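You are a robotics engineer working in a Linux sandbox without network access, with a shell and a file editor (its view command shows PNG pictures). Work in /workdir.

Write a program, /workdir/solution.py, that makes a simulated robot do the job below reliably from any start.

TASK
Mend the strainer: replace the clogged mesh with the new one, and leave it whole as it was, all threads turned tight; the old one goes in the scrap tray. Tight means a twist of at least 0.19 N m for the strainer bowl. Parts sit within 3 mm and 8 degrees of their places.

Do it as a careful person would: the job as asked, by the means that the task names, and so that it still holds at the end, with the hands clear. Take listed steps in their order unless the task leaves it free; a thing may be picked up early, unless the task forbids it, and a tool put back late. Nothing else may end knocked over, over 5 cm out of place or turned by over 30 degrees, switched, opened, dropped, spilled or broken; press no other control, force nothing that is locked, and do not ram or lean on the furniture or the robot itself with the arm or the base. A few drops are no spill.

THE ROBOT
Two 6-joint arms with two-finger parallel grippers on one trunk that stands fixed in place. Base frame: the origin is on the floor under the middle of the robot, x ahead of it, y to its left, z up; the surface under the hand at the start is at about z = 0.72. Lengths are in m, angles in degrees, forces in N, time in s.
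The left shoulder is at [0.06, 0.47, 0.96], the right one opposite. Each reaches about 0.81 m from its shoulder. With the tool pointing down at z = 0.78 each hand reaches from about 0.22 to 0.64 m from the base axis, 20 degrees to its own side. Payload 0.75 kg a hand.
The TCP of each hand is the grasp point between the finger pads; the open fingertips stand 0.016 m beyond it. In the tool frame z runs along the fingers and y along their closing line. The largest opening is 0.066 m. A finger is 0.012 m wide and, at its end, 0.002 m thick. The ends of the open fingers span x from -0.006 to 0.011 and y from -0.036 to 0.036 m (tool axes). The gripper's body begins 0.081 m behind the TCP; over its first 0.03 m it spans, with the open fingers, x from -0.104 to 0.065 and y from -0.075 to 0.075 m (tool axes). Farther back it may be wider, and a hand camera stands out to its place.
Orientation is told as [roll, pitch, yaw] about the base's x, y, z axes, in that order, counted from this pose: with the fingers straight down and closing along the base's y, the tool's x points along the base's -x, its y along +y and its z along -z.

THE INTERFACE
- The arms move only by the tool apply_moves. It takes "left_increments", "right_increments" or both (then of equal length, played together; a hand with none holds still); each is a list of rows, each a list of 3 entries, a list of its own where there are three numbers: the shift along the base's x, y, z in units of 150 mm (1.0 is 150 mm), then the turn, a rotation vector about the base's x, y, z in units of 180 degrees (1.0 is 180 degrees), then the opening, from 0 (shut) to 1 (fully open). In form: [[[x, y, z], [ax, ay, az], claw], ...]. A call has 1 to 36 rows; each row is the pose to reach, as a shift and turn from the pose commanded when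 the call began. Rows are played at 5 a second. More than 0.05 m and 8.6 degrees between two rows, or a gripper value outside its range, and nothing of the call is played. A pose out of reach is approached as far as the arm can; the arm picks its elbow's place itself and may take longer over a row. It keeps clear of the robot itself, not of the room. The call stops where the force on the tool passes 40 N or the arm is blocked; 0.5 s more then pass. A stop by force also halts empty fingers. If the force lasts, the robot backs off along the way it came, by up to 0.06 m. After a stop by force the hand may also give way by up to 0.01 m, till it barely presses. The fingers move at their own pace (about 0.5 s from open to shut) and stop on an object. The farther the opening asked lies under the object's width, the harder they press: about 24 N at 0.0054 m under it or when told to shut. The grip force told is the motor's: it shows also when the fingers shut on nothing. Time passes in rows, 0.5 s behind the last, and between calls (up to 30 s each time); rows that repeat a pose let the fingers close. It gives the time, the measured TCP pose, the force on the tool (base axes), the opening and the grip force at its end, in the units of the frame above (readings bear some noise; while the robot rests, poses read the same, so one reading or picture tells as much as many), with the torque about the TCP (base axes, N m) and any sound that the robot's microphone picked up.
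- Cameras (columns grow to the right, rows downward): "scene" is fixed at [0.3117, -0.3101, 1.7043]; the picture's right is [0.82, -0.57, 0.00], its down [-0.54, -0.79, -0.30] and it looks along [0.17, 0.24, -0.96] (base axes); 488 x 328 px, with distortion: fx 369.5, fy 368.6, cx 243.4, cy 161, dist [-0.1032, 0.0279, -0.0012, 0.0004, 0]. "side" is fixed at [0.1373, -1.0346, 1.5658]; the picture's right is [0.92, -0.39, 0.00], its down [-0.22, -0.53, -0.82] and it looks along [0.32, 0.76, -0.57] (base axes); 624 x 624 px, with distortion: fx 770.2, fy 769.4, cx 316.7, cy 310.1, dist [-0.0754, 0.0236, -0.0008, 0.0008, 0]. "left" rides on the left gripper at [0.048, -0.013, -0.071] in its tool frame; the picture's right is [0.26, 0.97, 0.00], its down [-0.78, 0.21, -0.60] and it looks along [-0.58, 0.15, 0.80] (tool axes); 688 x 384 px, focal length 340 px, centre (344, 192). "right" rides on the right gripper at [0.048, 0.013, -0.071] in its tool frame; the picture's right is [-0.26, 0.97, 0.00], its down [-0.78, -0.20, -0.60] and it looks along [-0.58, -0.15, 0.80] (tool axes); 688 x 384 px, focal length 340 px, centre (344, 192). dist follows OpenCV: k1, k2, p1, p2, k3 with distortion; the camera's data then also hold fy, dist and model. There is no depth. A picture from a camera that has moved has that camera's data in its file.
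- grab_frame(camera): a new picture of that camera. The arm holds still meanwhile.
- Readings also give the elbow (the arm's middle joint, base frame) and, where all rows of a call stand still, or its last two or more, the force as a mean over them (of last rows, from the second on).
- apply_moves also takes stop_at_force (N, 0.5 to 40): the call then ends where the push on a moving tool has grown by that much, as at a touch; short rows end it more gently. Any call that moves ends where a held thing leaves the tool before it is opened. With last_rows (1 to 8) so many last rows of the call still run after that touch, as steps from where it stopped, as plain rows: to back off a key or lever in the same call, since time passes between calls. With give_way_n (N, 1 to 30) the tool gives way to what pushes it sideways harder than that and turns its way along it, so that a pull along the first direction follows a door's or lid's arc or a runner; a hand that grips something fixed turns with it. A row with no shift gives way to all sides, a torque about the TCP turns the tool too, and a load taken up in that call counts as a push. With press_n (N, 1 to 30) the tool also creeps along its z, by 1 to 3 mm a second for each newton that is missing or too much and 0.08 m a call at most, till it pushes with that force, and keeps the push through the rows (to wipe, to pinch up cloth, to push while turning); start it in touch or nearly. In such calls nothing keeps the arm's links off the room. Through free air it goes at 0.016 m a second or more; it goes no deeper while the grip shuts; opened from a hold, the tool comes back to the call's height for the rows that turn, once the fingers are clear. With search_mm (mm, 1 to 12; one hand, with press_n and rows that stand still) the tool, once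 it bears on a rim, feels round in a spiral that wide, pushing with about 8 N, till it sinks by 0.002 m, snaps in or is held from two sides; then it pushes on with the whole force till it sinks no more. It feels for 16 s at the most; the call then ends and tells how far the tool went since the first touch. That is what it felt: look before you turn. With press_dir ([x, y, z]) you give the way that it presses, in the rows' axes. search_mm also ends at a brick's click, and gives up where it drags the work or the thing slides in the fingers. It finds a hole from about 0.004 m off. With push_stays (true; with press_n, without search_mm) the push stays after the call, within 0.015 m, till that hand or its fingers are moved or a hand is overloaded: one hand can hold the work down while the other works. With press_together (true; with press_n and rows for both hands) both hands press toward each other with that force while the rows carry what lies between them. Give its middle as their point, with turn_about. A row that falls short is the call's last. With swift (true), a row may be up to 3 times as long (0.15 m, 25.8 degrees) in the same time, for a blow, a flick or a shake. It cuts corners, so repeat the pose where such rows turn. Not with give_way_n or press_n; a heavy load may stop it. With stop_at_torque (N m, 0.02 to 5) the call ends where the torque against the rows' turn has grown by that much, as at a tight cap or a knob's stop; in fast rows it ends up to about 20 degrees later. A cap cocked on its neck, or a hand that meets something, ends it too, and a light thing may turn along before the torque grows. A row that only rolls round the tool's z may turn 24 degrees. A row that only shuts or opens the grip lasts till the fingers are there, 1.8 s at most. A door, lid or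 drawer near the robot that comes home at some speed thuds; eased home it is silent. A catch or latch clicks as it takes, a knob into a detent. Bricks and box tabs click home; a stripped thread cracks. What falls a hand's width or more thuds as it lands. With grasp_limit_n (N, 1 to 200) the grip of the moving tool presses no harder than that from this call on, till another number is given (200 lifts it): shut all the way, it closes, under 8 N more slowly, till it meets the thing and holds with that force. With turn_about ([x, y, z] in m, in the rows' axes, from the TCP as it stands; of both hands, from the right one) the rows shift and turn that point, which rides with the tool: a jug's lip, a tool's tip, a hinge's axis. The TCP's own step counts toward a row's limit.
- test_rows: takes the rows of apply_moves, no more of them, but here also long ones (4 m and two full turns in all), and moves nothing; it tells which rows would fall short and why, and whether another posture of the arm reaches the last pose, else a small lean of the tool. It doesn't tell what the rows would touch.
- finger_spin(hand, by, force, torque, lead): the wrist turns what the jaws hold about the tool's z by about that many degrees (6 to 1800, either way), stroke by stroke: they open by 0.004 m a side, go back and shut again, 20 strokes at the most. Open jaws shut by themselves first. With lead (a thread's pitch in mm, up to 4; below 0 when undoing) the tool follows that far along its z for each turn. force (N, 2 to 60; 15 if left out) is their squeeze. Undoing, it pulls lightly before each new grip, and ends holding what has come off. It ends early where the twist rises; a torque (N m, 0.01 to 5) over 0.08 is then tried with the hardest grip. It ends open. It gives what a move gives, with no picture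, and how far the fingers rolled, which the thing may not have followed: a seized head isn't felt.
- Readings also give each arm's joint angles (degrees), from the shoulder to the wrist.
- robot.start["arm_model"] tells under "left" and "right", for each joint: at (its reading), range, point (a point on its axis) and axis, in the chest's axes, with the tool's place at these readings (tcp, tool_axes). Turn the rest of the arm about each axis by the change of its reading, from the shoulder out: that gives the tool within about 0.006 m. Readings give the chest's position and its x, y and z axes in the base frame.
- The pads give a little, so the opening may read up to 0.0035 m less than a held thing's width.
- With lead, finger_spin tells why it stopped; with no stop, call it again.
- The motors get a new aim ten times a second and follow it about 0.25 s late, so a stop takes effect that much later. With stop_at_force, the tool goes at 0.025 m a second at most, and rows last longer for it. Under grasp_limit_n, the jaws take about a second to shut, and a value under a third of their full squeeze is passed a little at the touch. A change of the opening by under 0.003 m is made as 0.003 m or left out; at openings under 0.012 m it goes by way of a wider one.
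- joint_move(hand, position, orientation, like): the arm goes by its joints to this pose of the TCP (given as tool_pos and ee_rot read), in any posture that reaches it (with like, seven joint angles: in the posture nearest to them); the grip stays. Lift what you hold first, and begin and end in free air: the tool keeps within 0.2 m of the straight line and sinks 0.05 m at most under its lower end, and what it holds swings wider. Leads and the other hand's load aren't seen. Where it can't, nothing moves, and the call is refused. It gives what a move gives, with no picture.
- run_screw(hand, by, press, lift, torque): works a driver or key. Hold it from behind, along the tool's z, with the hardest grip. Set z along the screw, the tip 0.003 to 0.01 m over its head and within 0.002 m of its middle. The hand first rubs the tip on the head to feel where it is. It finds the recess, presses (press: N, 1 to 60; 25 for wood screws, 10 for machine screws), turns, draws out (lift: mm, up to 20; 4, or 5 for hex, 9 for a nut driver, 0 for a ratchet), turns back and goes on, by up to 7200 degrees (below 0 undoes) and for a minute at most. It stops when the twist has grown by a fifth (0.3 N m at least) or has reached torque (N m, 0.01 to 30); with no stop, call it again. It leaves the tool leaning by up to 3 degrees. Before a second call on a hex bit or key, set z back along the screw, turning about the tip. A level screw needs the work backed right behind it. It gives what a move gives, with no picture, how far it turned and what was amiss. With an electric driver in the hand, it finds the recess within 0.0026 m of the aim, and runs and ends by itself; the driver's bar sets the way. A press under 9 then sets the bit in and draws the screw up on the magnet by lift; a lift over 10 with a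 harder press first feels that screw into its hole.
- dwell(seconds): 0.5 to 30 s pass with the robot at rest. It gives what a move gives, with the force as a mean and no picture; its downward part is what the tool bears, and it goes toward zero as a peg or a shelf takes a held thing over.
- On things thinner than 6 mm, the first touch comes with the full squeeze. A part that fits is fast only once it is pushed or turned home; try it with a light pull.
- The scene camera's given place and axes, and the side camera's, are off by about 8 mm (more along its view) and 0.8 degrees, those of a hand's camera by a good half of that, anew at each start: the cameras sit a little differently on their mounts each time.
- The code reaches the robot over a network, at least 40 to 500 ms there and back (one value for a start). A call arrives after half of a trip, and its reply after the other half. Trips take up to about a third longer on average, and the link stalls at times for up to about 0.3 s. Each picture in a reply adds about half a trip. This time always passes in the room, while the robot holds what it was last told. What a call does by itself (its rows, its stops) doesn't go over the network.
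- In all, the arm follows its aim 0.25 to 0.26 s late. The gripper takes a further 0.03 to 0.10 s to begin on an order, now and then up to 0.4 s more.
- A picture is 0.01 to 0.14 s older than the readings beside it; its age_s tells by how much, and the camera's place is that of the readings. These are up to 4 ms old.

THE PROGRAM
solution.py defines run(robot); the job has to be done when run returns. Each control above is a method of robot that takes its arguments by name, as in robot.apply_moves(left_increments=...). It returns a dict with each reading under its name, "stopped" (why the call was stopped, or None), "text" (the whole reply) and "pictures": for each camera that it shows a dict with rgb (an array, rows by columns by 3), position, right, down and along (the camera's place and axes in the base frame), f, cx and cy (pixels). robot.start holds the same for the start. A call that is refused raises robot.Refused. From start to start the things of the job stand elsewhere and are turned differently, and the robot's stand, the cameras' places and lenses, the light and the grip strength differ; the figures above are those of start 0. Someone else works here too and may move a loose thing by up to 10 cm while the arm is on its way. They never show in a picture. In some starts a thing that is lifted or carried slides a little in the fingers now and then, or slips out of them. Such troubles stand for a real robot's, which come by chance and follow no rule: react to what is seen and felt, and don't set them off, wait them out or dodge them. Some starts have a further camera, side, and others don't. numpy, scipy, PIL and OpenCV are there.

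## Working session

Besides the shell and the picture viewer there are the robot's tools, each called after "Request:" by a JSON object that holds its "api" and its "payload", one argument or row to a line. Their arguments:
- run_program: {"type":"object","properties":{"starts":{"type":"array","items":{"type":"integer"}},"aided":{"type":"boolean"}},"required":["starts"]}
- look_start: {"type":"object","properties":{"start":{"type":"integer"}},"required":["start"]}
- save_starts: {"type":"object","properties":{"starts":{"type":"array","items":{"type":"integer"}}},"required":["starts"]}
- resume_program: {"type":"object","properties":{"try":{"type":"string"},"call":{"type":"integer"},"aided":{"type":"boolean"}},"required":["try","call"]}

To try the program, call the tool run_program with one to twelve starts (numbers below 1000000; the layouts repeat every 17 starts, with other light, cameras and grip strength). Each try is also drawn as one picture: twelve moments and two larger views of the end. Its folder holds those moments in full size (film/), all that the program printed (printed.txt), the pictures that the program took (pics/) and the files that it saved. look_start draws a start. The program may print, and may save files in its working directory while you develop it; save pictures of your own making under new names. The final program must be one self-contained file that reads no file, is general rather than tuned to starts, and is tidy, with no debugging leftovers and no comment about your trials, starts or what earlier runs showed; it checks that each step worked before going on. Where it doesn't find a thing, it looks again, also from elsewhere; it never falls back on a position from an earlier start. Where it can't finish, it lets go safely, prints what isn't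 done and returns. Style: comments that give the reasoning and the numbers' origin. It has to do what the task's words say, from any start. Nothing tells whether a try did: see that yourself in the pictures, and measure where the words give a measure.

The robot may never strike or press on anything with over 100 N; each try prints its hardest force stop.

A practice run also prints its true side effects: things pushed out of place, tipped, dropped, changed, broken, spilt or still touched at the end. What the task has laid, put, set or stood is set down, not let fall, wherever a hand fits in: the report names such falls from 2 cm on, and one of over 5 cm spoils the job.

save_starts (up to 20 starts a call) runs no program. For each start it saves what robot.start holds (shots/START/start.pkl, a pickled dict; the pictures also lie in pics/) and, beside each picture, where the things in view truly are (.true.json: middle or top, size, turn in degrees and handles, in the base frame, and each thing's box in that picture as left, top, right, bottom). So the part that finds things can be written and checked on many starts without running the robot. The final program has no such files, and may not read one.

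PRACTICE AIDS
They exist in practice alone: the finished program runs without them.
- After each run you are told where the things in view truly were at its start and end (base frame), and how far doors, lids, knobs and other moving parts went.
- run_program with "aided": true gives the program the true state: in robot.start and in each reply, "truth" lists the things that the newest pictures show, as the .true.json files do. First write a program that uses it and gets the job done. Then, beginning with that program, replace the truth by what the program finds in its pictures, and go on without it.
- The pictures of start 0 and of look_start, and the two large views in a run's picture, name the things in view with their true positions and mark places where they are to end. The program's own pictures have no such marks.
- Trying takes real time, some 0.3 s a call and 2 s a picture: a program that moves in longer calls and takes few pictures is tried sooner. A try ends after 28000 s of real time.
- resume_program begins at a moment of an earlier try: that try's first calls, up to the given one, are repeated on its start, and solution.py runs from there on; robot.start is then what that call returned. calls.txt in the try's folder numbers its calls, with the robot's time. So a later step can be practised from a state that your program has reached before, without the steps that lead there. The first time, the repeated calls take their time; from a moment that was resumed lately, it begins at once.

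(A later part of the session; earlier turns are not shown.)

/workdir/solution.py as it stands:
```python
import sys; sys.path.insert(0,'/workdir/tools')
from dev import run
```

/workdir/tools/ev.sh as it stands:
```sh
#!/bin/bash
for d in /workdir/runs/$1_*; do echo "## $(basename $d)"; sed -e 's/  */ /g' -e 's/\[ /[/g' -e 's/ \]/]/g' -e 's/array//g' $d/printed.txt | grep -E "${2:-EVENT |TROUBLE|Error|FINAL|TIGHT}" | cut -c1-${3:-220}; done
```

```bash
cd /workdir; tools/ev.sh 028 'Trying|Giving|CRASH|UNSOUND|SLID|PLAN|STROKES|THREAD|STOP|FOUND|END|mended|False' 170
```

```text
## 028_start153
 tray False False true [70.0 -250.0]
 FOUND new mesh at [-49.4 206.8 762.8] tilt 0 err [0.6 -0.2 -2.2] truetilt 0
 tray False False true [70.0 -250.0]
STROKES right lean 12 swing 60
THREAD 1 (False, np.False_) turned 1320
PLAN bowl right lean 12 roll -158 tilt 0 spot [2.0 -130.0 732.0]
PLAN plug right lean 18 roll -158 tilt 0 spot [-62.0 -130.0 732.0]
PLAN clogged mesh right lean 12 roll -159 tilt 0 spot [68.0 -252.0 736.0]
look#42 c190 bring right 0/4 UNSOUND chg [0.0 0.0 0.0] stand [-0.3 -0.1] true [1.0 1.0] -90.0
PLAN new mesh left lean 48 roll 152 tilt 0 spot [-0.3 -0.0 782.0]
PLAN plug right lean 12 roll -158 tilt 0 spot [-0.1 -0.0 840.0]
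PLAN bowl right lean 12 roll -158 tilt 0 spot [-0.0 -0.0 792.5]
STROKES right lean 16 swing 60
THREAD -1 (np.True_, np.True_) turned 1096
The strainer is mended.
END cpu 12 calls 423 views 91
## 028_start155
 tray False False true [70.0 -250.0]
 FOUND new mesh at [90.6 164.6 762.4] tilt 0 err [0.6 -1.4 -2.6] truetilt 0
 tray False False true [70.0 -250.0]
STROKES right lean 0 swing 150
THREAD 1 (False, np.False_) turned 1500
PLAN bowl right lean 0 roll -160 tilt 0 spot [2.0 -130.0 732.0]
PLAN plug right lean 6 roll -159 tilt 0 spot [66.0 -130.0 732.0]
PLAN clogged mesh right lean 0 roll -160 tilt 0 spot [68.0 -252.0 736.0]
PLAN new mesh left lean 42 roll 155 tilt 0 spot [-0.8 -1.7 782.0]
PLAN plug right lean 6 roll 159 tilt 0 spot [-0.4 0.7 840.0]
PLAN bowl right lean 0 roll -160 tilt 0 spot [-0.5 1.0 792.5]
 feel bowl SLID 4.1 [0.33, 0.49] at [-0.6 2.5 929.6] tilt 3 err [0.4 2.5 -1.4] truetilt 0
 feel bowl SLID 8.5 [0.43, 0.61] at [-3.3 -5.1 841.6] tilt 3 err [-1.3 -3.1 -4.4] truetilt 3
STROKES right lean 0 swing 150
THREAD -1 (np.True_, np.True_) turned 1080
The strainer is mended.
END cpu 11 calls 316 views 65
## 028_start156
 tray False False true [70.0 -250.0]
 FOUND new mesh at [81.7 261.0 765.7] tilt 0 err [-0.3 0.0 0.7] truetilt 0
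 tray False False true [70.0 -250.0]
STROKES right lean 0 swing 150
THREAD 1 (False, np.False_) turned 1500
PLAN bowl right lean 0 roll -160 tilt 0 spot [2.0 -130.0 732.0]
PLAN plug right lean 0 roll -160 tilt 0 spot [98.0 -114.0 732.0]
PLAN clogged mesh right lean 0 roll -160 tilt 0 spot [68.0 -248.0 736.0]
PLAN new mesh left lean 48 roll 153 tilt 0 spot [-0.6 -1.5 782.0]
PLAN plug right lean 0 roll -160 tilt 0 spot [-0.5 -1.0 840.0]
PLAN bowl right lean 0 roll -160 tilt 0 spot [-0.4 -0.6 792.5]
STROKES right lean 0 swing 150
THREAD -1 (np.True_, np.True_) turned 1095
The strainer is mended.
END cpu 10 calls 309 views 67
## 028_start162
 tray False False true [70.0 -250.0]
 FOUND new mesh at [-14.0 199.5 764.6] tilt 0 err [0.0 -0.5 -0.4] truetilt 0
 tray False False true [70.0 -250.0]
STROKES right lean 8 swing 60
THREAD 1 (False, np.False_) turned 1320
PLAN bowl right lean 12 roll -159 tilt 0 spot [2.0 -130.0 732.0]
PLAN plug right lean 12 roll -159 tilt 0 spot [-62.0 -130.0 732.0]
PLAN clogged mesh right lean 12 roll -158 tilt 0 spot [68.0 -248.0 736.0]
 feel clogged mesh SLID 5.6 [0.66, 0.72] at [-1.7 -0.4 848.9] tilt 5 err [-0.7 1.6 -0.1] truetilt 4
PLAN new mesh left lean 24 roll 156 tilt 0 spot [-1.3 -1.0 782.0]
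PLAN plug right lean 12 roll 158 tilt 0 spot [-1.2 -1.0 840.0]
PLAN bowl right lean 12 roll -158 tilt 0 spot [-1.5 -0.6 792.5]
STROKES right lean 12 swing 60
THREAD -1 (np.True_, np.True_) turned 1080
The strainer is mended.
END cpu 12 calls 439 views 93
## 028_start163
 FOUND new mesh at [83.3 242.2 764.7] tilt 0 err [-0.7 0.2 -0.3] truetilt 0
STROKES left lean 0 swing 150
look#8 c30 turn_bowl left 10/10 UNSOUND chg [0.0 0.0 0.0] stand [-0.6 -1.7] true [0.0 0.0] -90.0
THREAD 1 (False, np.False_) turned 1500
PLAN bowl left lean 6 roll 159 tilt 0 spot [2.0 142.0 732.0]
PLAN plug left lean 6 roll 159 tilt 0 spot [66.0 158.0 732.0]
PLAN clogged mesh right lean 36 roll -156 tilt 0 spot [72.0 -248.0 736.0]
PLAN new mesh left lean 6 roll 159 tilt 0 spot [-0.8 0.2 782.0]
PLAN plug left lean 6 roll -128 tilt 0 spot [-0.5 -0.9 840.0]
look#43 c201 take left 11/12 UNSOUND chg [0.0 0.0 0.0] stand [-0.5 -1.0] true [0.0 0.0] -90.0
PLAN bowl left lean 6 roll 159 tilt 0 spot [-0.6 -1.0 792.5]
 feel bowl SLID 7.9 [0.84, 0.87] at [3.0 142.0 795.7] tilt 0 err [-0.0 -1.0 0.7] truetilt 0
 go c231 t671 bring [0.5 145.2 860.6] miss [-1.3 -0.0 -2.8] F [-4.1 2.1 -0.5] w 0.0 st 0.470 lag [-0.1 -0.9 -0.6] STOP stopped in row 8 (left hand): the held thing left t
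Trying again: the bowl slipped out of the fingers.
 FOUND bowl at [7.8 150.4 777.6] tilt 0 err [-1.2 -1.6 1.6] truetilt 0
PLAN bowl left lean 6 roll -159 tilt 0 spot [-0.4 -1.3 792.5]
STROKES left lean 0 swing 150
look#63 c291 turn_bowl left 11/11 UNSOUND chg [0.0 0.0 0.0] stand [-0.6 -0.2] true [0.0 0.0] -90.0
look#65 c303 turn_bowl left 11/11 UNSOUND chg [0.0 0.0 0.0] stand [-0.6 -0.1] true [0.0 0.0] -90.0
THREAD -1 (np.True_, np.True_) turned 1073
The strainer is mended.
END cpu 17 calls 347 views 71
## 028_start171
 tray False False true [70.0 -250.0]
 FOUND new mesh at [-7.9 150.8 763.9] tilt 0 err [0.1 -1.2 -1.1] truetilt 0
 tray False False true [70.0 -250.0]
STROKES right lean 0 swing 150
THREAD 1 (False, np.False_) turned 1500
PLAN bowl right lean 6 roll -159 tilt 0 spot [2.0 -130.0 732.0]
PLAN plug right lean 6 roll -159 tilt 0 spot [66.0 -130.0 732.0]
PLAN clogged mesh right lean 6 roll -159 tilt 0 spot [68.0 -248.0 736.0]
PLAN new mesh left lean 18 roll 157 tilt 0 spot [-0.9 -0.5 782.0]
PLAN plug right lean 6 roll 159 tilt 0 spot [-0.4 0.6 840.0]
PLAN bowl right lean 6 roll -159 tilt 0 spot [-0.5 1.0 792.5]
STROKES right lean 0 swing 150
look#63 c312 turn_bowl right 8/8 UNSOUND chg [0.0 0.0 0.0] stand [-1.6 -0.3] true [-1.0 -1.0] -90.0
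THREAD -1 (np.True_, np.True_) turned 1094
The strainer is mended.
END cpu 11 calls 322 views 67
```

View /workdir/runs/028_start153/film.png

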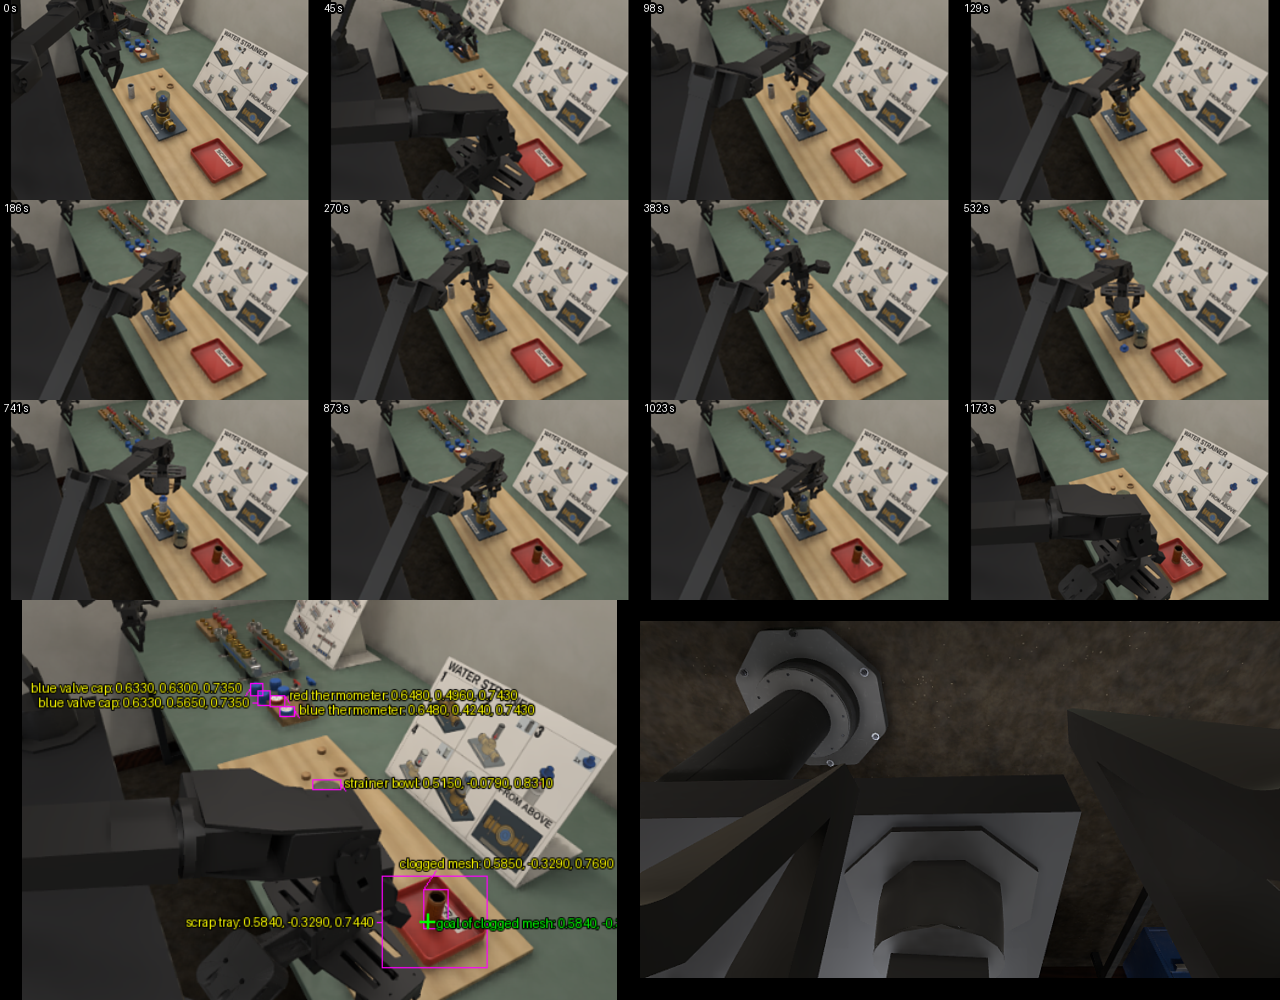

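```bash
cd /workdir; cp solution.py tools/wrapper.txt; cp tools/prog.py solution.py; python3 -c "import solution"
```

```text
(no output)
```

Request:
{"api": "run_program", "payload": {
  "starts": [200,201]
}}

```text
start 200: the program ran to its end; ended at 863 s after 303 calls; force stops 0; side effects: none; picture: runs/029_start200/film.png
truly, at the start (base frame, m): new mesh middle [0.366, 0.063, 0.765], turned -146.0 degrees; mesh plug middle [0.413, -0.13, 0.852], turned -90.0 degrees; strainer bowl middle [0.413, -0.13, 0.831], turned -90.0 degrees; clogged mesh middle [0.413, -0.13, 0.815], turned -90.0 degrees; scrap tray top [0.483, -0.38, 0.736], turned -90.0 degrees; scrap tray middle [0.483, -0.38, 0.744], turned -90.0 degrees; strainer stand middle [0.413, -0.13, 0.765], turned -90.0 degrees; strainer kit board middle [0.453, -0.13, 0.732], turned -90.0 degrees
truly, at the end (base frame, m): new mesh middle [0.413, -0.13, 0.815], turned -162.0 degrees; mesh plug middle [0.414, -0.13, 0.852], turned -85.0 degrees; strainer bowl middle [0.413, -0.13, 0.831], turned -26.0 degrees; clogged mesh middle [0.484, -0.376, 0.769], turned -128.0 degrees; scrap tray top [0.483, -0.38, 0.736], turned -90.0 degrees; scrap tray middle [0.483, -0.38, 0.744], turned -90.0 degrees; blue valve cap middle [0.533, 0.515, 0.735], turned -90.0 degrees; red thermometer middle [0.548, 0.446, 0.743], turned -90.0 degrees; blue valve cap middle [0.533, 0.58, 0.735], turned -90.0 degrees; blue thermometer middle [0.548, 0.374, 0.743], turned -90.0 degrees; air vent middle [0.61, 0.446, 0.762], turned -90.0 degrees; blue valve cap middle [0.598, 0.515, 0.735], turned -90.0 degrees; square parts block middle [0.579, 0.41, 0.733], turned -90.0 degrees; blue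 valve cap middle [0.598, 0.58, 0.735], turned -90.0 degrees; air vent middle [0.61, 0.374, 0.762], turned -90.0 degrees; red handle middle [0.661, 0.555, 0.73], turned -94.0 degrees
The strainer is mended.

start 201: the program ran to its end; ended at 900 s after 326 calls; force stops 0; side effects: none; picture: runs/029_start201/film.png
truly, at the start (base frame, m): new mesh middle [0.478, 0.171, 0.765], turned 101.0 degrees; mesh plug middle [0.463, -0.08, 0.852], turned -90.0 degrees; strainer bowl middle [0.463, -0.08, 0.831], turned -90.0 degrees; clogged mesh middle [0.463, -0.08, 0.815], turned -90.0 degrees; scrap tray top [0.533, -0.33, 0.736], turned -90.0 degrees; strainer stand middle [0.463, -0.08, 0.765], turned -90.0 degrees; scrap tray middle [0.533, -0.33, 0.744], turned -90.0 degrees; strainer kit board middle [0.503, -0.08, 0.732], turned -90.0 degrees
truly, at the end (base frame, m): new mesh middle [0.463, -0.08, 0.815], turned 84.0 degrees; mesh plug middle [0.463, -0.081, 0.852], turned 6.0 degrees; strainer bowl middle [0.463, -0.08, 0.831], turned -41.0 degrees; clogged mesh middle [0.532, -0.33, 0.769], turned -118.0 degrees; scrap tray top [0.533, -0.33, 0.736], turned -90.0 degrees; scrap tray middle [0.533, -0.33, 0.744], turned -90.0 degrees; red thermometer middle [0.598, 0.496, 0.743], turned -90.0 degrees; blue valve cap middle [0.583, 0.565, 0.735], turned -90.0 degrees; blue thermometer middle [0.598, 0.424, 0.743], turned -90.0 degrees; blue valve cap middle [0.583, 0.63, 0.735], turned -90.0 degrees; square parts block middle [0.629, 0.46, 0.733], turned -90.0 degrees; air vent middle [0.66, 0.496, 0.762], turned -90.0 degrees; air vent middle [0.66, 0.424, 0.762], turned -90.0 degrees; blue valve cap middle [0.648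, 0.565, 0.735], turned -90.0 degrees; blue valve cap middle [0.648, 0.63, 0.735], turned -90.0 degrees
The strainer is mended.
```

```bash
cd /workdir; cp solution.py old/solution_fallback1.py; cp tools/wrapper.txt solution.py; cat solution.py
```

```text
import sys; sys.path.insert(0,'/workdir/tools')
from dev import run
```

Request:
{"api": "run_program", "payload": {
  "starts": [204,205,206,207,208,209,210,211,212,213,214,216],
  "aided": true
}}

```text
start 204: the program ran to its end; ended at 1153 s after 444 calls; force stops 0; side effects: none; picture: runs/030_start204/film.png
truly, at the start (base frame, m): new mesh middle [0.463, 0.127, 0.765], turned 153.0 degrees; mesh plug middle [0.513, -0.08, 0.852], turned -90.0 degrees; strainer bowl middle [0.513, -0.08, 0.831], turned -90.0 degrees; clogged mesh middle [0.513, -0.08, 0.815], turned -90.0 degrees; scrap tray top [0.583, -0.33, 0.736], turned -90.0 degrees; scrap tray middle [0.583, -0.33, 0.744], turned -90.0 degrees; strainer stand middle [0.513, -0.08, 0.765], turned -90.0 degrees; strainer kit board middle [0.553, -0.08, 0.732], turned -90.0 degrees
truly, at the end (base frame, m): new mesh middle [0.515, -0.078, 0.815], turned 144.0 degrees; mesh plug middle [0.515, -0.078, 0.852], turned -89.0 degrees; strainer bowl middle [0.514, -0.079, 0.831], turned 55.0 degrees; clogged mesh middle [0.584, -0.329, 0.769], turned -116.0 degrees; scrap tray top [0.584, -0.329, 0.736], turned -90.0 degrees; scrap tray middle [0.584, -0.329, 0.744], turned -90.0 degrees; red thermometer middle [0.648, 0.496, 0.743], turned -90.0 degrees; blue valve cap middle [0.633, 0.565, 0.735], turned -90.0 degrees; blue thermometer middle [0.648, 0.424, 0.743], turned -90.0 degrees; blue valve cap middle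 [0.633, 0.63, 0.735], turned -90.0 degrees

start 205: the program ran to its end; ended at 928 s after 326 calls; force stops 0; side effects: none; picture: runs/030_start205/film.png
truly, at the start (base frame, m): new mesh middle [0.405, 0.122, 0.765], turned -11.0 degrees; mesh plug middle [0.413, -0.03, 0.852], turned -90.0 degrees; strainer bowl middle [0.413, -0.03, 0.831], turned -90.0 degrees; clogged mesh middle [0.413, -0.03, 0.815], turned -90.0 degrees; scrap tray top [0.483, -0.28, 0.736], turned -90.0 degrees; scrap tray middle [0.483, -0.28, 0.744], turned -90.0 degrees; strainer stand middle [0.413, -0.03, 0.765], turned -90.0 degrees; strainer kit board middle [0.453, -0.03, 0.732], turned -90.0 degrees; leaflet middle [0.764, -0.128, 0.853], turned -88.0 degrees
truly, at the end (base frame, m): new mesh middle [0.413, -0.029, 0.815], turned -22.0 degrees; mesh plug middle [0.413, -0.029, 0.852], turned 4.0 degrees; strainer bowl middle [0.413, -0.03, 0.831], turned -45.0 degrees; clogged mesh middle [0.484, -0.278, 0.769], turned -118.0 degrees; scrap tray top [0.483, -0.28, 0.736], turned -90.0 degrees; blue thermometer middle [0.548, 0.474, 0.743], turned -90.0 degrees; red thermometer middle [0.548, 0.546, 0.743], turned -90.0 degrees; blue valve cap middle [0.533, 0.615, 0.735], turned -90.0 degrees; square parts block middle [0.579, 0.51, 0.733], turned -90.0 degrees; scrap tray middle [0.483, -0.28, 0.744], turned -90.0 degrees; air vent middle [0.61, 0.474, 0.762], turned -90.0 degrees; air vent middle [0.61, 0.546, 0.762], turned -90.0 degrees; blue valve cap middle [0.533, 0.68, 0.735], turned -90.0 degrees; blue valve cap middle [0.598, 0.615, 0.735], turned -90.0 degrees

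start 206: the program ran to its end; ended at 937 s after 334 calls; force stops 0; side effects: none; picture: runs/030_start206/film.png
truly, at the start (base frame, m): new mesh middle [0.553, 0.086, 0.765], turned 95.0 degrees; mesh plug middle [0.463, -0.08, 0.852], turned -90.0 degrees; strainer bowl middle [0.463, -0.08, 0.831], turned -90.0 degrees; clogged mesh middle [0.463, -0.08, 0.815], turned -90.0 degrees; scrap tray top [0.533, -0.33, 0.736], turned -90.0 degrees; strainer stand middle [0.463, -0.08, 0.765], turned -90.0 degrees; scrap tray middle [0.533, -0.33, 0.744], turned -90.0 degrees; strainer kit board middle [0.503, -0.08, 0.732], turned -90.0 degrees
truly, at the end (base frame, m): new mesh middle [0.464, -0.08, 0.815], turned 80.0 degrees; mesh plug middle [0.463, -0.079, 0.852], turned 6.0 degrees; strainer bowl middle [0.463, -0.08, 0.831], turned -39.0 degrees; clogged mesh middle [0.533, -0.327, 0.769], turned -118.0 degrees; scrap tray top [0.533, -0.33, 0.736], turned -90.0 degrees; scrap tray middle [0.533, -0.33, 0.744], turned -90.0 degrees; red thermometer middle [0.598, 0.496, 0.743], turned -90.0 degrees; blue valve cap middle [0.583, 0.565, 0.735], turned -90.0 degrees; blue thermometer middle [0.598, 0.424, 0.743], turned -90.0 degrees; blue valve cap middle [0.583, 0.63, 0.735], turned -90.0 degrees; square parts block middle [0.629, 0.46, 0.733], turned -90.0 degrees; air vent middle [0.66, 0.496, 0.762], turned -90.0 degrees; air vent middle [0.66, 0.424, 0.762], turned -90.0 degrees; blue valve cap middle [0.648, 0.565, 0.735], turned -90.0 degrees

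start 207: the program ran to its end; ended at 936 s after 333 calls; force stops 0; side effects: none; picture: runs/030_start207/film.png
truly, at the start (base frame, m): new mesh middle [0.495, 0.131, 0.765], turned -26.0 degrees; mesh plug middle [0.413, -0.13, 0.852], turned -90.0 degrees; strainer bowl middle [0.413, -0.13, 0.831], turned -90.0 degrees; clogged mesh middle [0.413, -0.13, 0.815], turned -90.0 degrees; scrap tray top [0.483, -0.38, 0.736], turned -90.0 degrees; strainer stand middle [0.413, -0.13, 0.765], turned -90.0 degrees; strainer kit board middle [0.453, -0.13, 0.732], turned -90.0 degrees; scrap tray middle [0.483, -0.38, 0.744], turned -90.0 degrees
truly, at the end (base frame, m): new mesh middle [0.413, -0.13, 0.815], turned -47.0 degrees; mesh plug middle [0.414, -0.129, 0.852], turned -94.0 degrees; strainer bowl middle [0.413, -0.13, 0.831], turned -39.0 degrees; clogged mesh middle [0.483, -0.38, 0.769], turned -122.0 degrees; scrap tray top [0.483, -0.38, 0.736], turned -90.0 degrees; scrap tray middle [0.483, -0.38, 0.744], turned -90.0 degrees; blue valve cap middle [0.533, 0.515, 0.735], turned -90.0 degrees; red thermometer middle [0.548, 0.446, 0.743], turned -90.0 degrees; blue valve cap middle [0.533, 0.58, 0.735], turned -90.0 degrees; blue thermometer middle [0.548, 0.374, 0.743], turned -90.0 degrees; air vent middle [0.61, 0.446, 0.762], turned -90.0 degrees; square parts block middle [0.579, 0.41, 0.733], turned -90.0 degrees; blue valve cap middle [0.598, 0.515, 0.735], turned -90.0 degrees; blue valve cap middle [0.598, 0.58, 0.735], turned -90.0 degrees; air vent middle [0.61, 0.374, 0.762], turned -90.0 degrees; red handle middle [0.661, 0.555, 0.73], turned -94.0 degrees

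start 208: the program ran to its end; ended at 904 s after 333 calls; force stops 0; side effects: none; picture: runs/030_start208/film.png
truly, at the start (base frame, m): new mesh middle [0.428, 0.204, 0.765], turned 177.0 degrees; mesh plug middle [0.413, -0.03, 0.852], turned -90.0 degrees; strainer bowl middle [0.413, -0.03, 0.831], turned -90.0 degrees; clogged mesh middle [0.413, -0.03, 0.815], turned -90.0 degrees; scrap tray top [0.483, -0.28, 0.736], turned -90.0 degrees; scrap tray middle [0.483, -0.28, 0.744], turned -90.0 degrees; strainer stand middle [0.413, -0.03, 0.765], turned -90.0 degrees; strainer kit board middle [0.453, -0.03, 0.732], turned -90.0 degrees
truly, at the end (base frame, m): new mesh middle [0.414, -0.03, 0.815], turned 154.0 degrees; mesh plug middle [0.414, -0.029, 0.852], turned 1.0 degrees; strainer bowl middle [0.413, -0.03, 0.831], turned -87.0 degrees; clogged mesh middle [0.483, -0.277, 0.769], turned -118.0 degrees; scrap tray top [0.483, -0.28, 0.736], turned -90.0 degrees; blue thermometer middle [0.548, 0.474, 0.743], turned -90.0 degrees; red thermometer middle [0.548, 0.546, 0.743], turned -90.0 degrees; blue valve cap middle [0.533, 0.615, 0.735], turned -90.0 degrees; square parts block middle [0.579, 0.51, 0.733], turned -90.0 degrees; air vent middle [0.61, 0.474, 0.762], turned -90.0 degrees; scrap tray middle [0.483, -0.28, 0.744], turned -90.0 degrees; air vent middle [0.61, 0.546, 0.762], turned -90.0 degrees; blue valve cap middle [0.533, 0.68, 0.735], turned -90.0 degrees; blue valve cap middle [0.598, 0.615, 0.735], turned -90.0 degrees; blue valve cap middle [0.598, 0.68, 0.735], turned -90.0 degrees

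start 209: the program ran to its end; ended at 896 s after 277 calls; force stops 0; side effects: none; picture: runs/030_start209/film.png
truly, at the start (base frame, m): new mesh middle [0.447, 0.204, 0.765], turned -56.0 degrees; mesh plug middle [0.463, -0.08, 0.852], turned -90.0 degrees; strainer bowl middle [0.463, -0.08, 0.831], turned -90.0 degrees; clogged mesh middle [0.463, -0.08, 0.815], turned -90.0 degrees; scrap tray top [0.533, -0.33, 0.736], turned -90.0 degrees; strainer stand middle [0.463, -0.08, 0.765], turned -90.0 degrees; scrap tray middle [0.533, -0.33, 0.744], turned -90.0 degrees; strainer kit board middle [0.503, -0.08, 0.732], turned -90.0 degrees
truly, at the end (base frame, m): new mesh middle [0.463, -0.08, 0.815], turned -90.0 degrees; mesh plug middle [0.463, -0.08, 0.852], turned -155.0 degrees; strainer bowl middle [0.681, -0.173, 0.751], turned 47.0 degrees; clogged mesh middle [0.534, -0.327, 0.769], turned -118.0 degrees; scrap tray top [0.533, -0.33, 0.736], turned -90.0 degrees; scrap tray middle [0.533, -0.33, 0.744], turned -90.0 degrees; red thermometer middle [0.598, 0.496, 0.743], turned -90.0 degrees; blue valve cap middle [0.583, 0.565, 0.735], turned -90.0 degrees; blue thermometer middle [0.598, 0.424, 0.743], turned -90.0 degrees; square parts block middle [0.629, 0.46, 0.733], turned -90.0 degrees; air vent middle [0.66, 0.496, 0.762], turned -90.0 degrees; air vent middle [0.66, 0.424, 0.762], turned -90.0 degrees

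start 210: the program ran to its end; ended at 1038 s after 393 calls; force stops 0; side effects: none; picture: runs/030_start210/film.png
truly, at the start (base frame, m): new mesh middle [0.525, 0.216, 0.765], turned 73.0 degrees; mesh plug middle [0.463, -0.08, 0.852], turned -90.0 degrees; strainer bowl middle [0.463, -0.08, 0.831], turned -90.0 degrees; clogged mesh middle [0.463, -0.08, 0.815], turned -90.0 degrees; scrap tray top [0.533, -0.33, 0.736], turned -90.0 degrees; strainer stand middle [0.463, -0.08, 0.765], turned -90.0 degrees; strainer kit board middle [0.503, -0.08, 0.732], turned -90.0 degrees; scrap tray middle [0.533, -0.33, 0.744], turned -90.0 degrees
truly, at the end (base frame, m): new mesh middle [0.463, -0.08, 0.815], turned 48.0 degrees; mesh plug middle [0.463, -0.081, 0.852], turned 11.0 degrees; strainer bowl middle [0.462, -0.081, 0.831], turned -177.0 degrees; clogged mesh middle [0.533, -0.327, 0.769], turned -118.0 degrees; scrap tray top [0.533, -0.33, 0.736], turned -90.0 degrees; scrap tray middle [0.533, -0.33, 0.744], turned -90.0 degrees; blue thermometer middle [0.598, 0.424, 0.743], turned -90.0 degrees; square parts block middle [0.629, 0.46, 0.733], turned -90.0 degrees

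start 211: the program ran to its end; ended at 859 s after 296 calls; force stops 0; side effects: none; picture: runs/030_start211/film.png
truly, at the start (base frame, m): new mesh middle [0.438, 0.099, 0.765], turned -122.0 degrees; mesh plug middle [0.413, -0.13, 0.852], turned -90.0 degrees; strainer bowl middle [0.413, -0.13, 0.831], turned -90.0 degrees; clogged mesh middle [0.413, -0.13, 0.815], turned -90.0 degrees; scrap tray top [0.483, -0.38, 0.736], turned -90.0 degrees; strainer stand middle [0.413, -0.13, 0.765], turned -90.0 degrees; strainer kit board middle [0.453, -0.13, 0.732], turned -90.0 degrees; scrap tray middle [0.483, -0.38, 0.744], turned -90.0 degrees
truly, at the end (base frame, m): new mesh middle [0.413, -0.13, 0.815], turned -136.0 degrees; mesh plug middle [0.413, -0.13, 0.852], turned -89.0 degrees; strainer bowl middle [0.413, -0.13, 0.831], turned -36.0 degrees; clogged mesh middle [0.484, -0.376, 0.769], turned -123.0 degrees; scrap tray top [0.483, -0.38, 0.736], turned -90.0 degrees; scrap tray middle [0.483, -0.38, 0.744], turned -90.0 degrees; blue valve cap middle [0.533, 0.515, 0.735], turned -90.0 degrees; red thermometer middle [0.548, 0.446, 0.743], turned -90.0 degrees; blue valve cap middle [0.533, 0.58, 0.735], turned -90.0 degrees; blue thermometer middle [0.548, 0.374, 0.743], turned -90.0 degrees; air vent middle [0.61, 0.446, 0.762], turned -90.0 degrees; blue valve cap middle [0.598, 0.515, 0.735], turned -90.0 degrees; square parts block middle [0.579, 0.41, 0.733], turned -90.0 degrees; blue valve cap middle [0.598, 0.58, 0.735], turned -90.0 degrees; air vent middle [0.61, 0.374, 0.762], turned -90.0 degrees; red handle middle [0.661, 0.555, 0.73], turned -94.0 degrees

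start 212: the program ran to its end; ended at 913 s after 325 calls; force stops 0; side effects: none; picture: runs/030_start212/film.png
truly, at the start (base frame, m): new mesh middle [0.431, 0.089, 0.765], turned 29.0 degrees; mesh plug middle [0.413, -0.03, 0.852], turned -90.0 degrees; strainer bowl middle [0.413, -0.03, 0.831], turned -90.0 degrees; clogged mesh middle [0.413, -0.03, 0.815], turned -90.0 degrees; scrap tray top [0.483, -0.28, 0.736], turned -90.0 degrees; strainer stand middle [0.413, -0.03, 0.765], turned -90.0 degrees; strainer kit board middle [0.453, -0.03, 0.732], turned -90.0 degrees; scrap tray middle [0.483, -0.28, 0.744], turned -90.0 degrees
truly, at the end (base frame, m): new mesh middle [0.413, -0.03, 0.815], turned 25.0 degrees; mesh plug middle [0.413, -0.03, 0.852], turned -160.0 degrees; strainer bowl middle [0.413, -0.03, 0.831], turned -33.0 degrees; clogged mesh middle [0.483, -0.278, 0.769], turned -118.0 degrees; scrap tray top [0.483, -0.28, 0.736], turned -90.0 degrees; blue thermometer middle [0.548, 0.474, 0.743], turned -90.0 degrees; red thermometer middle [0.548, 0.546, 0.743], turned -90.0 degrees; blue valve cap middle [0.533, 0.615, 0.735], turned -90.0 degrees; square parts block middle [0.579, 0.51, 0.733], turned -90.0 degrees; air vent middle [0.61, 0.474, 0.762], turned -90.0 degrees; air vent middle [0.61, 0.546, 0.762], turned -90.0 degrees; scrap tray middle [0.483, -0.28, 0.744], turned -90.0 degrees; blue valve cap middle [0.533, 0.68, 0.735], turned -90.0 degrees; blue valve cap middle [0.598, 0.615, 0.735], turned -90.0 degrees; blue valve cap middle [0.598, 0.68, 0.735], turned -90.0 degrees

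start 213: the program ran to its end; ended at 1090 s after 428 calls; force stops 0; side effects: none; picture: runs/030_start213/film.png
truly, at the start (base frame, m): new mesh middle [0.449, 0.17, 0.765], turned 36.0 degrees; mesh plug middle [0.463, -0.03, 0.852], turned -90.0 degrees; strainer bowl middle [0.463, -0.03, 0.831], turned -90.0 degrees; clogged mesh middle [0.463, -0.03, 0.815], turned -90.0 degrees; scrap tray top [0.533, -0.28, 0.736], turned -90.0 degrees; strainer stand middle [0.463, -0.03, 0.765], turned -90.0 degrees; scrap tray middle [0.533, -0.28, 0.744], turned -90.0 degrees; strainer kit board middle [0.503, -0.03, 0.732], turned -90.0 degrees
truly, at the end (base frame, m): new mesh middle [0.462, -0.031, 0.815], turned 23.0 degrees; mesh plug middle [0.462, -0.031, 0.852], turned 42.0 degrees; strainer bowl middle [0.461, -0.031, 0.831], turned 143.0 degrees; clogged mesh middle [0.533, -0.277, 0.769], turned -115.0 degrees; scrap tray top [0.533, -0.279, 0.736], turned -90.0 degrees; blue thermometer middle [0.598, 0.474, 0.743], turned -90.0 degrees; red thermometer middle [0.598, 0.546, 0.743], turned -90.0 degrees; blue valve cap middle [0.583, 0.615, 0.735], turned -90.0 degrees; scrap tray middle [0.533, -0.279, 0.744], turned -90.0 degrees; square parts block middle [0.629, 0.51, 0.733], turned -90.0 degrees; blue valve cap middle [0.583, 0.68, 0.735], turned -90.0 degrees; air vent middle [0.66, 0.474, 0.762], turned -90.0 degrees; air vent middle [0.66, 0.546, 0.762], turned -90.0 degrees; blue valve cap middle [0.648, 0.615, 0.735], turned -90.0 degrees

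start 214: the program ran to its end; ended at 942 s after 321 calls; force stops 0; side effects: none; picture: runs/030_start214/film.png
truly, at the start (base frame, m): new mesh middle [0.547, 0.312, 0.765], turned -143.0 degrees; mesh plug middle [0.463, 0.07, 0.852], turned -90.0 degrees; strainer bowl middle [0.463, 0.07, 0.831], turned -90.0 degrees; clogged mesh middle [0.463, 0.07, 0.815], turned -90.0 degrees; scrap tray top [0.533, -0.18, 0.736], turned -90.0 degrees; strainer stand middle [0.463, 0.07, 0.765], turned -90.0 degrees; scrap tray middle [0.533, -0.18, 0.744], turned -90.0 degrees; strainer kit board middle [0.503, 0.07, 0.732], turned -90.0 degrees
truly, at the end (base frame, m): new mesh middle [0.462, 0.07, 0.815], turned -170.0 degrees; mesh plug middle [0.463, 0.07, 0.852], turned 174.0 degrees; strainer bowl middle [0.462, 0.07, 0.831], turned -25.0 degrees; clogged mesh middle [0.533, -0.182, 0.769], turned -113.0 degrees; scrap tray top [0.533, -0.18, 0.736], turned -90.0 degrees; blue thermometer middle [0.598, 0.574, 0.743], turned -90.0 degrees; red thermometer middle [0.598, 0.646, 0.743], turned -90.0 degrees; air vent middle [0.66, 0.574, 0.762], turned -90.0 degrees; square parts block middle [0.629, 0.61, 0.733], turned -90.0 degrees; blue valve cap middle [0.583, 0.715, 0.735], turned -90.0 degrees; air vent middle [0.66, 0.646, 0.762], turned -90.0 degrees

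start 216: the program ran to its end; ended at 1229 s after 435 calls; force stops 0; side effects: none; picture: runs/030_start216/film.png
truly, at the start (base frame, m): new mesh middle [0.516, 0.119, 0.765], turned -72.0 degrees; mesh plug middle [0.463, -0.03, 0.852], turned -90.0 degrees; strainer bowl middle [0.463, -0.03, 0.831], turned -90.0 degrees; clogged mesh middle [0.463, -0.03, 0.815], turned -90.0 degrees; scrap tray top [0.533, -0.28, 0.736], turned -90.0 degrees; strainer stand middle [0.463, -0.03, 0.765], turned -90.0 degrees; strainer kit board middle [0.503, -0.03, 0.732], turned -90.0 degrees; scrap tray middle [0.533, -0.28, 0.744], turned -90.0 degrees
truly, at the end (base frame, m): new mesh middle [0.464, -0.029, 0.815], turned -86.0 degrees; mesh plug middle [0.464, -0.029, 0.852], turned 171.0 degrees; strainer bowl middle [0.463, -0.03, 0.831], turned 150.0 degrees; clogged mesh middle [0.534, -0.276, 0.769], turned -121.0 degrees; scrap tray top [0.534, -0.279, 0.736], turned -90.0 degrees; blue thermometer middle [0.598, 0.474, 0.743], turned -90.0 degrees; red thermometer middle [0.598, 0.546, 0.743], turned -90.0 degrees; blue valve cap middle [0.583, 0.615, 0.735], turned -90.0 degrees; scrap tray middle [0.534, -0.279, 0.744], turned -90.0 degrees; square parts block middle [0.629, 0.51, 0.733], turned -90.0 degrees; blue valve cap middle [0.583, 0.68, 0.735], turned -90.0 degrees; air vent middle [0.66, 0.474, 0.762], turned -90.0 degrees; air vent middle [0.66, 0.546, 0.762], turned -90.0 degrees; blue valve cap middle [0.648, 0.615, 0.735], turned -90.0 degrees
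```

```bash
cd /workdir; tools/ev.sh 030 'Trying|Giving|CRASH|SLID|NONE|THREAD -1|STOP|track.*False' 190
```

```text
## 030_start204
THREAD -1 (np.True_, np.True_) turned 1173
## 030_start205
THREAD -1 (np.True_, np.True_) turned 1103
## 030_start206
THREAD -1 (np.True_, np.True_) turned 1091
## 030_start207
 track plug False 0.0 at [98.4 -113.1 743.3] tilt 0 err [-26.6 -49.1 -0.7] truetilt 0
Trying again: the plug is not where it was.
 track plug False 0.0 at [98.4 -113.1 743.3] tilt 0 err [-26.6 -49.1 -0.7] truetilt 0
THREAD -1 (np.True_, np.True_) turned 1090
## 030_start208
THREAD -1 (np.True_, np.True_) turned 1143
## 030_start209
 feel bowl SLID 30.6 [0.16, 0.37] at [4.3 -3.2 900.2] tilt 2 err [2.3 12.8 2.2] truetilt 15
 feel bowl SLID 26.0 [0.33, 0.51] at [0.9 -18.2 855.5] tilt 18 err [0.9 8.8 -3.5] truetilt 31
 feel bowl SLID 7.1 [0.54, 0.6] at [10.6 -10.5 842.5] tilt 2 err [6.6 19.5 -8.5] truetilt 40
 track bowl False 0.11 at [-0.4 1.3 836.7] tilt 0 err [-218.4 94.3 85.7] truetilt 82
Trying again: the bowl did not stay as it was put.
 track bowl False 0.24 at [-0.6 0.7 836.7] tilt 0 err [-218.6 93.7 85.7] truetilt 82
 track bowl False 0.0 at [-0.6 -1.1 836.7] tilt 0 err [-218.6 91.9 85.7] truetilt 82
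 track bowl False 0.0 at [-0.5 -1.1 836.7] tilt 0 err [-218.5 91.9 85.7] truetilt 82
 track bowl False 0.11 at [-0.5 -1.0 836.7] tilt 0 err [-218.5 92.0 85.7] truetilt 82
 track bowl False 0.0 at [-0.6 -1.2 836.7] tilt 0 err [-218.6 91.8 85.7] truetilt 82
 track bowl False 0.0 at [-0.6 -1.2 836.7] tilt 0 err [-218.6 91.8 85.7] truetilt 82
 track bowl False 0.0 at [-0.5 -2.0 836.7] tilt 0 err [-218.5 91.0 85.7] truetilt 82
 track bowl False 0.06 at [-0.6 0.6 836.7] tilt 0 err [-218.6 93.6 85.7] truetilt 82
 track bowl False 0.0 at [-0.5 1.9 836.7] tilt 0 err [-218.5 94.9 85.7] truetilt 82
 track bowl False 0.0 at [-0.5 1.4 836.7] tilt 0 err [-218.5 94.4 85.7] truetilt 82
 track bowl False 0.0 at [-0.5 1.3 836.7] tilt 0 err [-218.5 94.3 85.7] truetilt 82
 track bowl False 0.04 at [-0.6 1.6 836.7] tilt 0 err [-218.6 94.6 85.7] truetilt 82
 track bowl False 0.0 at [-0.8 1.3 836.7] tilt 0 err [-218.8 94.3 85.7] truetilt 82
 track bowl False 0.0 at [-0.7 2.0 836.7] tilt 0 err [-218.7 95.0 85.7] truetilt 82
PLAN bowl NONE
Giving up: no hand gets at the bowl where it is. Not done: screw the bowl back on tight; see that the clogged mesh is still in the tray; draw the hand back.
## 030_start210
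THREAD -1 (np.True_, np.True_) turned 1229
## 030_start211
THREAD -1 (np.True_, np.True_) turned 1087
## 030_start212
THREAD -1 (np.True_, np.True_) turned 1091
## 030_start213
THREAD -1 (np.True_, np.True_) turned 1087
## 030_start214
THREAD -1 (np.True_, np.True_) turned 1077
## 030_start216
 feel bowl SLID 4.0 [0.6, 0.76] at [3.1 -132.7 842.5] tilt 3 err [-0.9 -3.7 -0.5] truetilt 1
THREAD -1 (np.True_, np.True_) turned 1085
```

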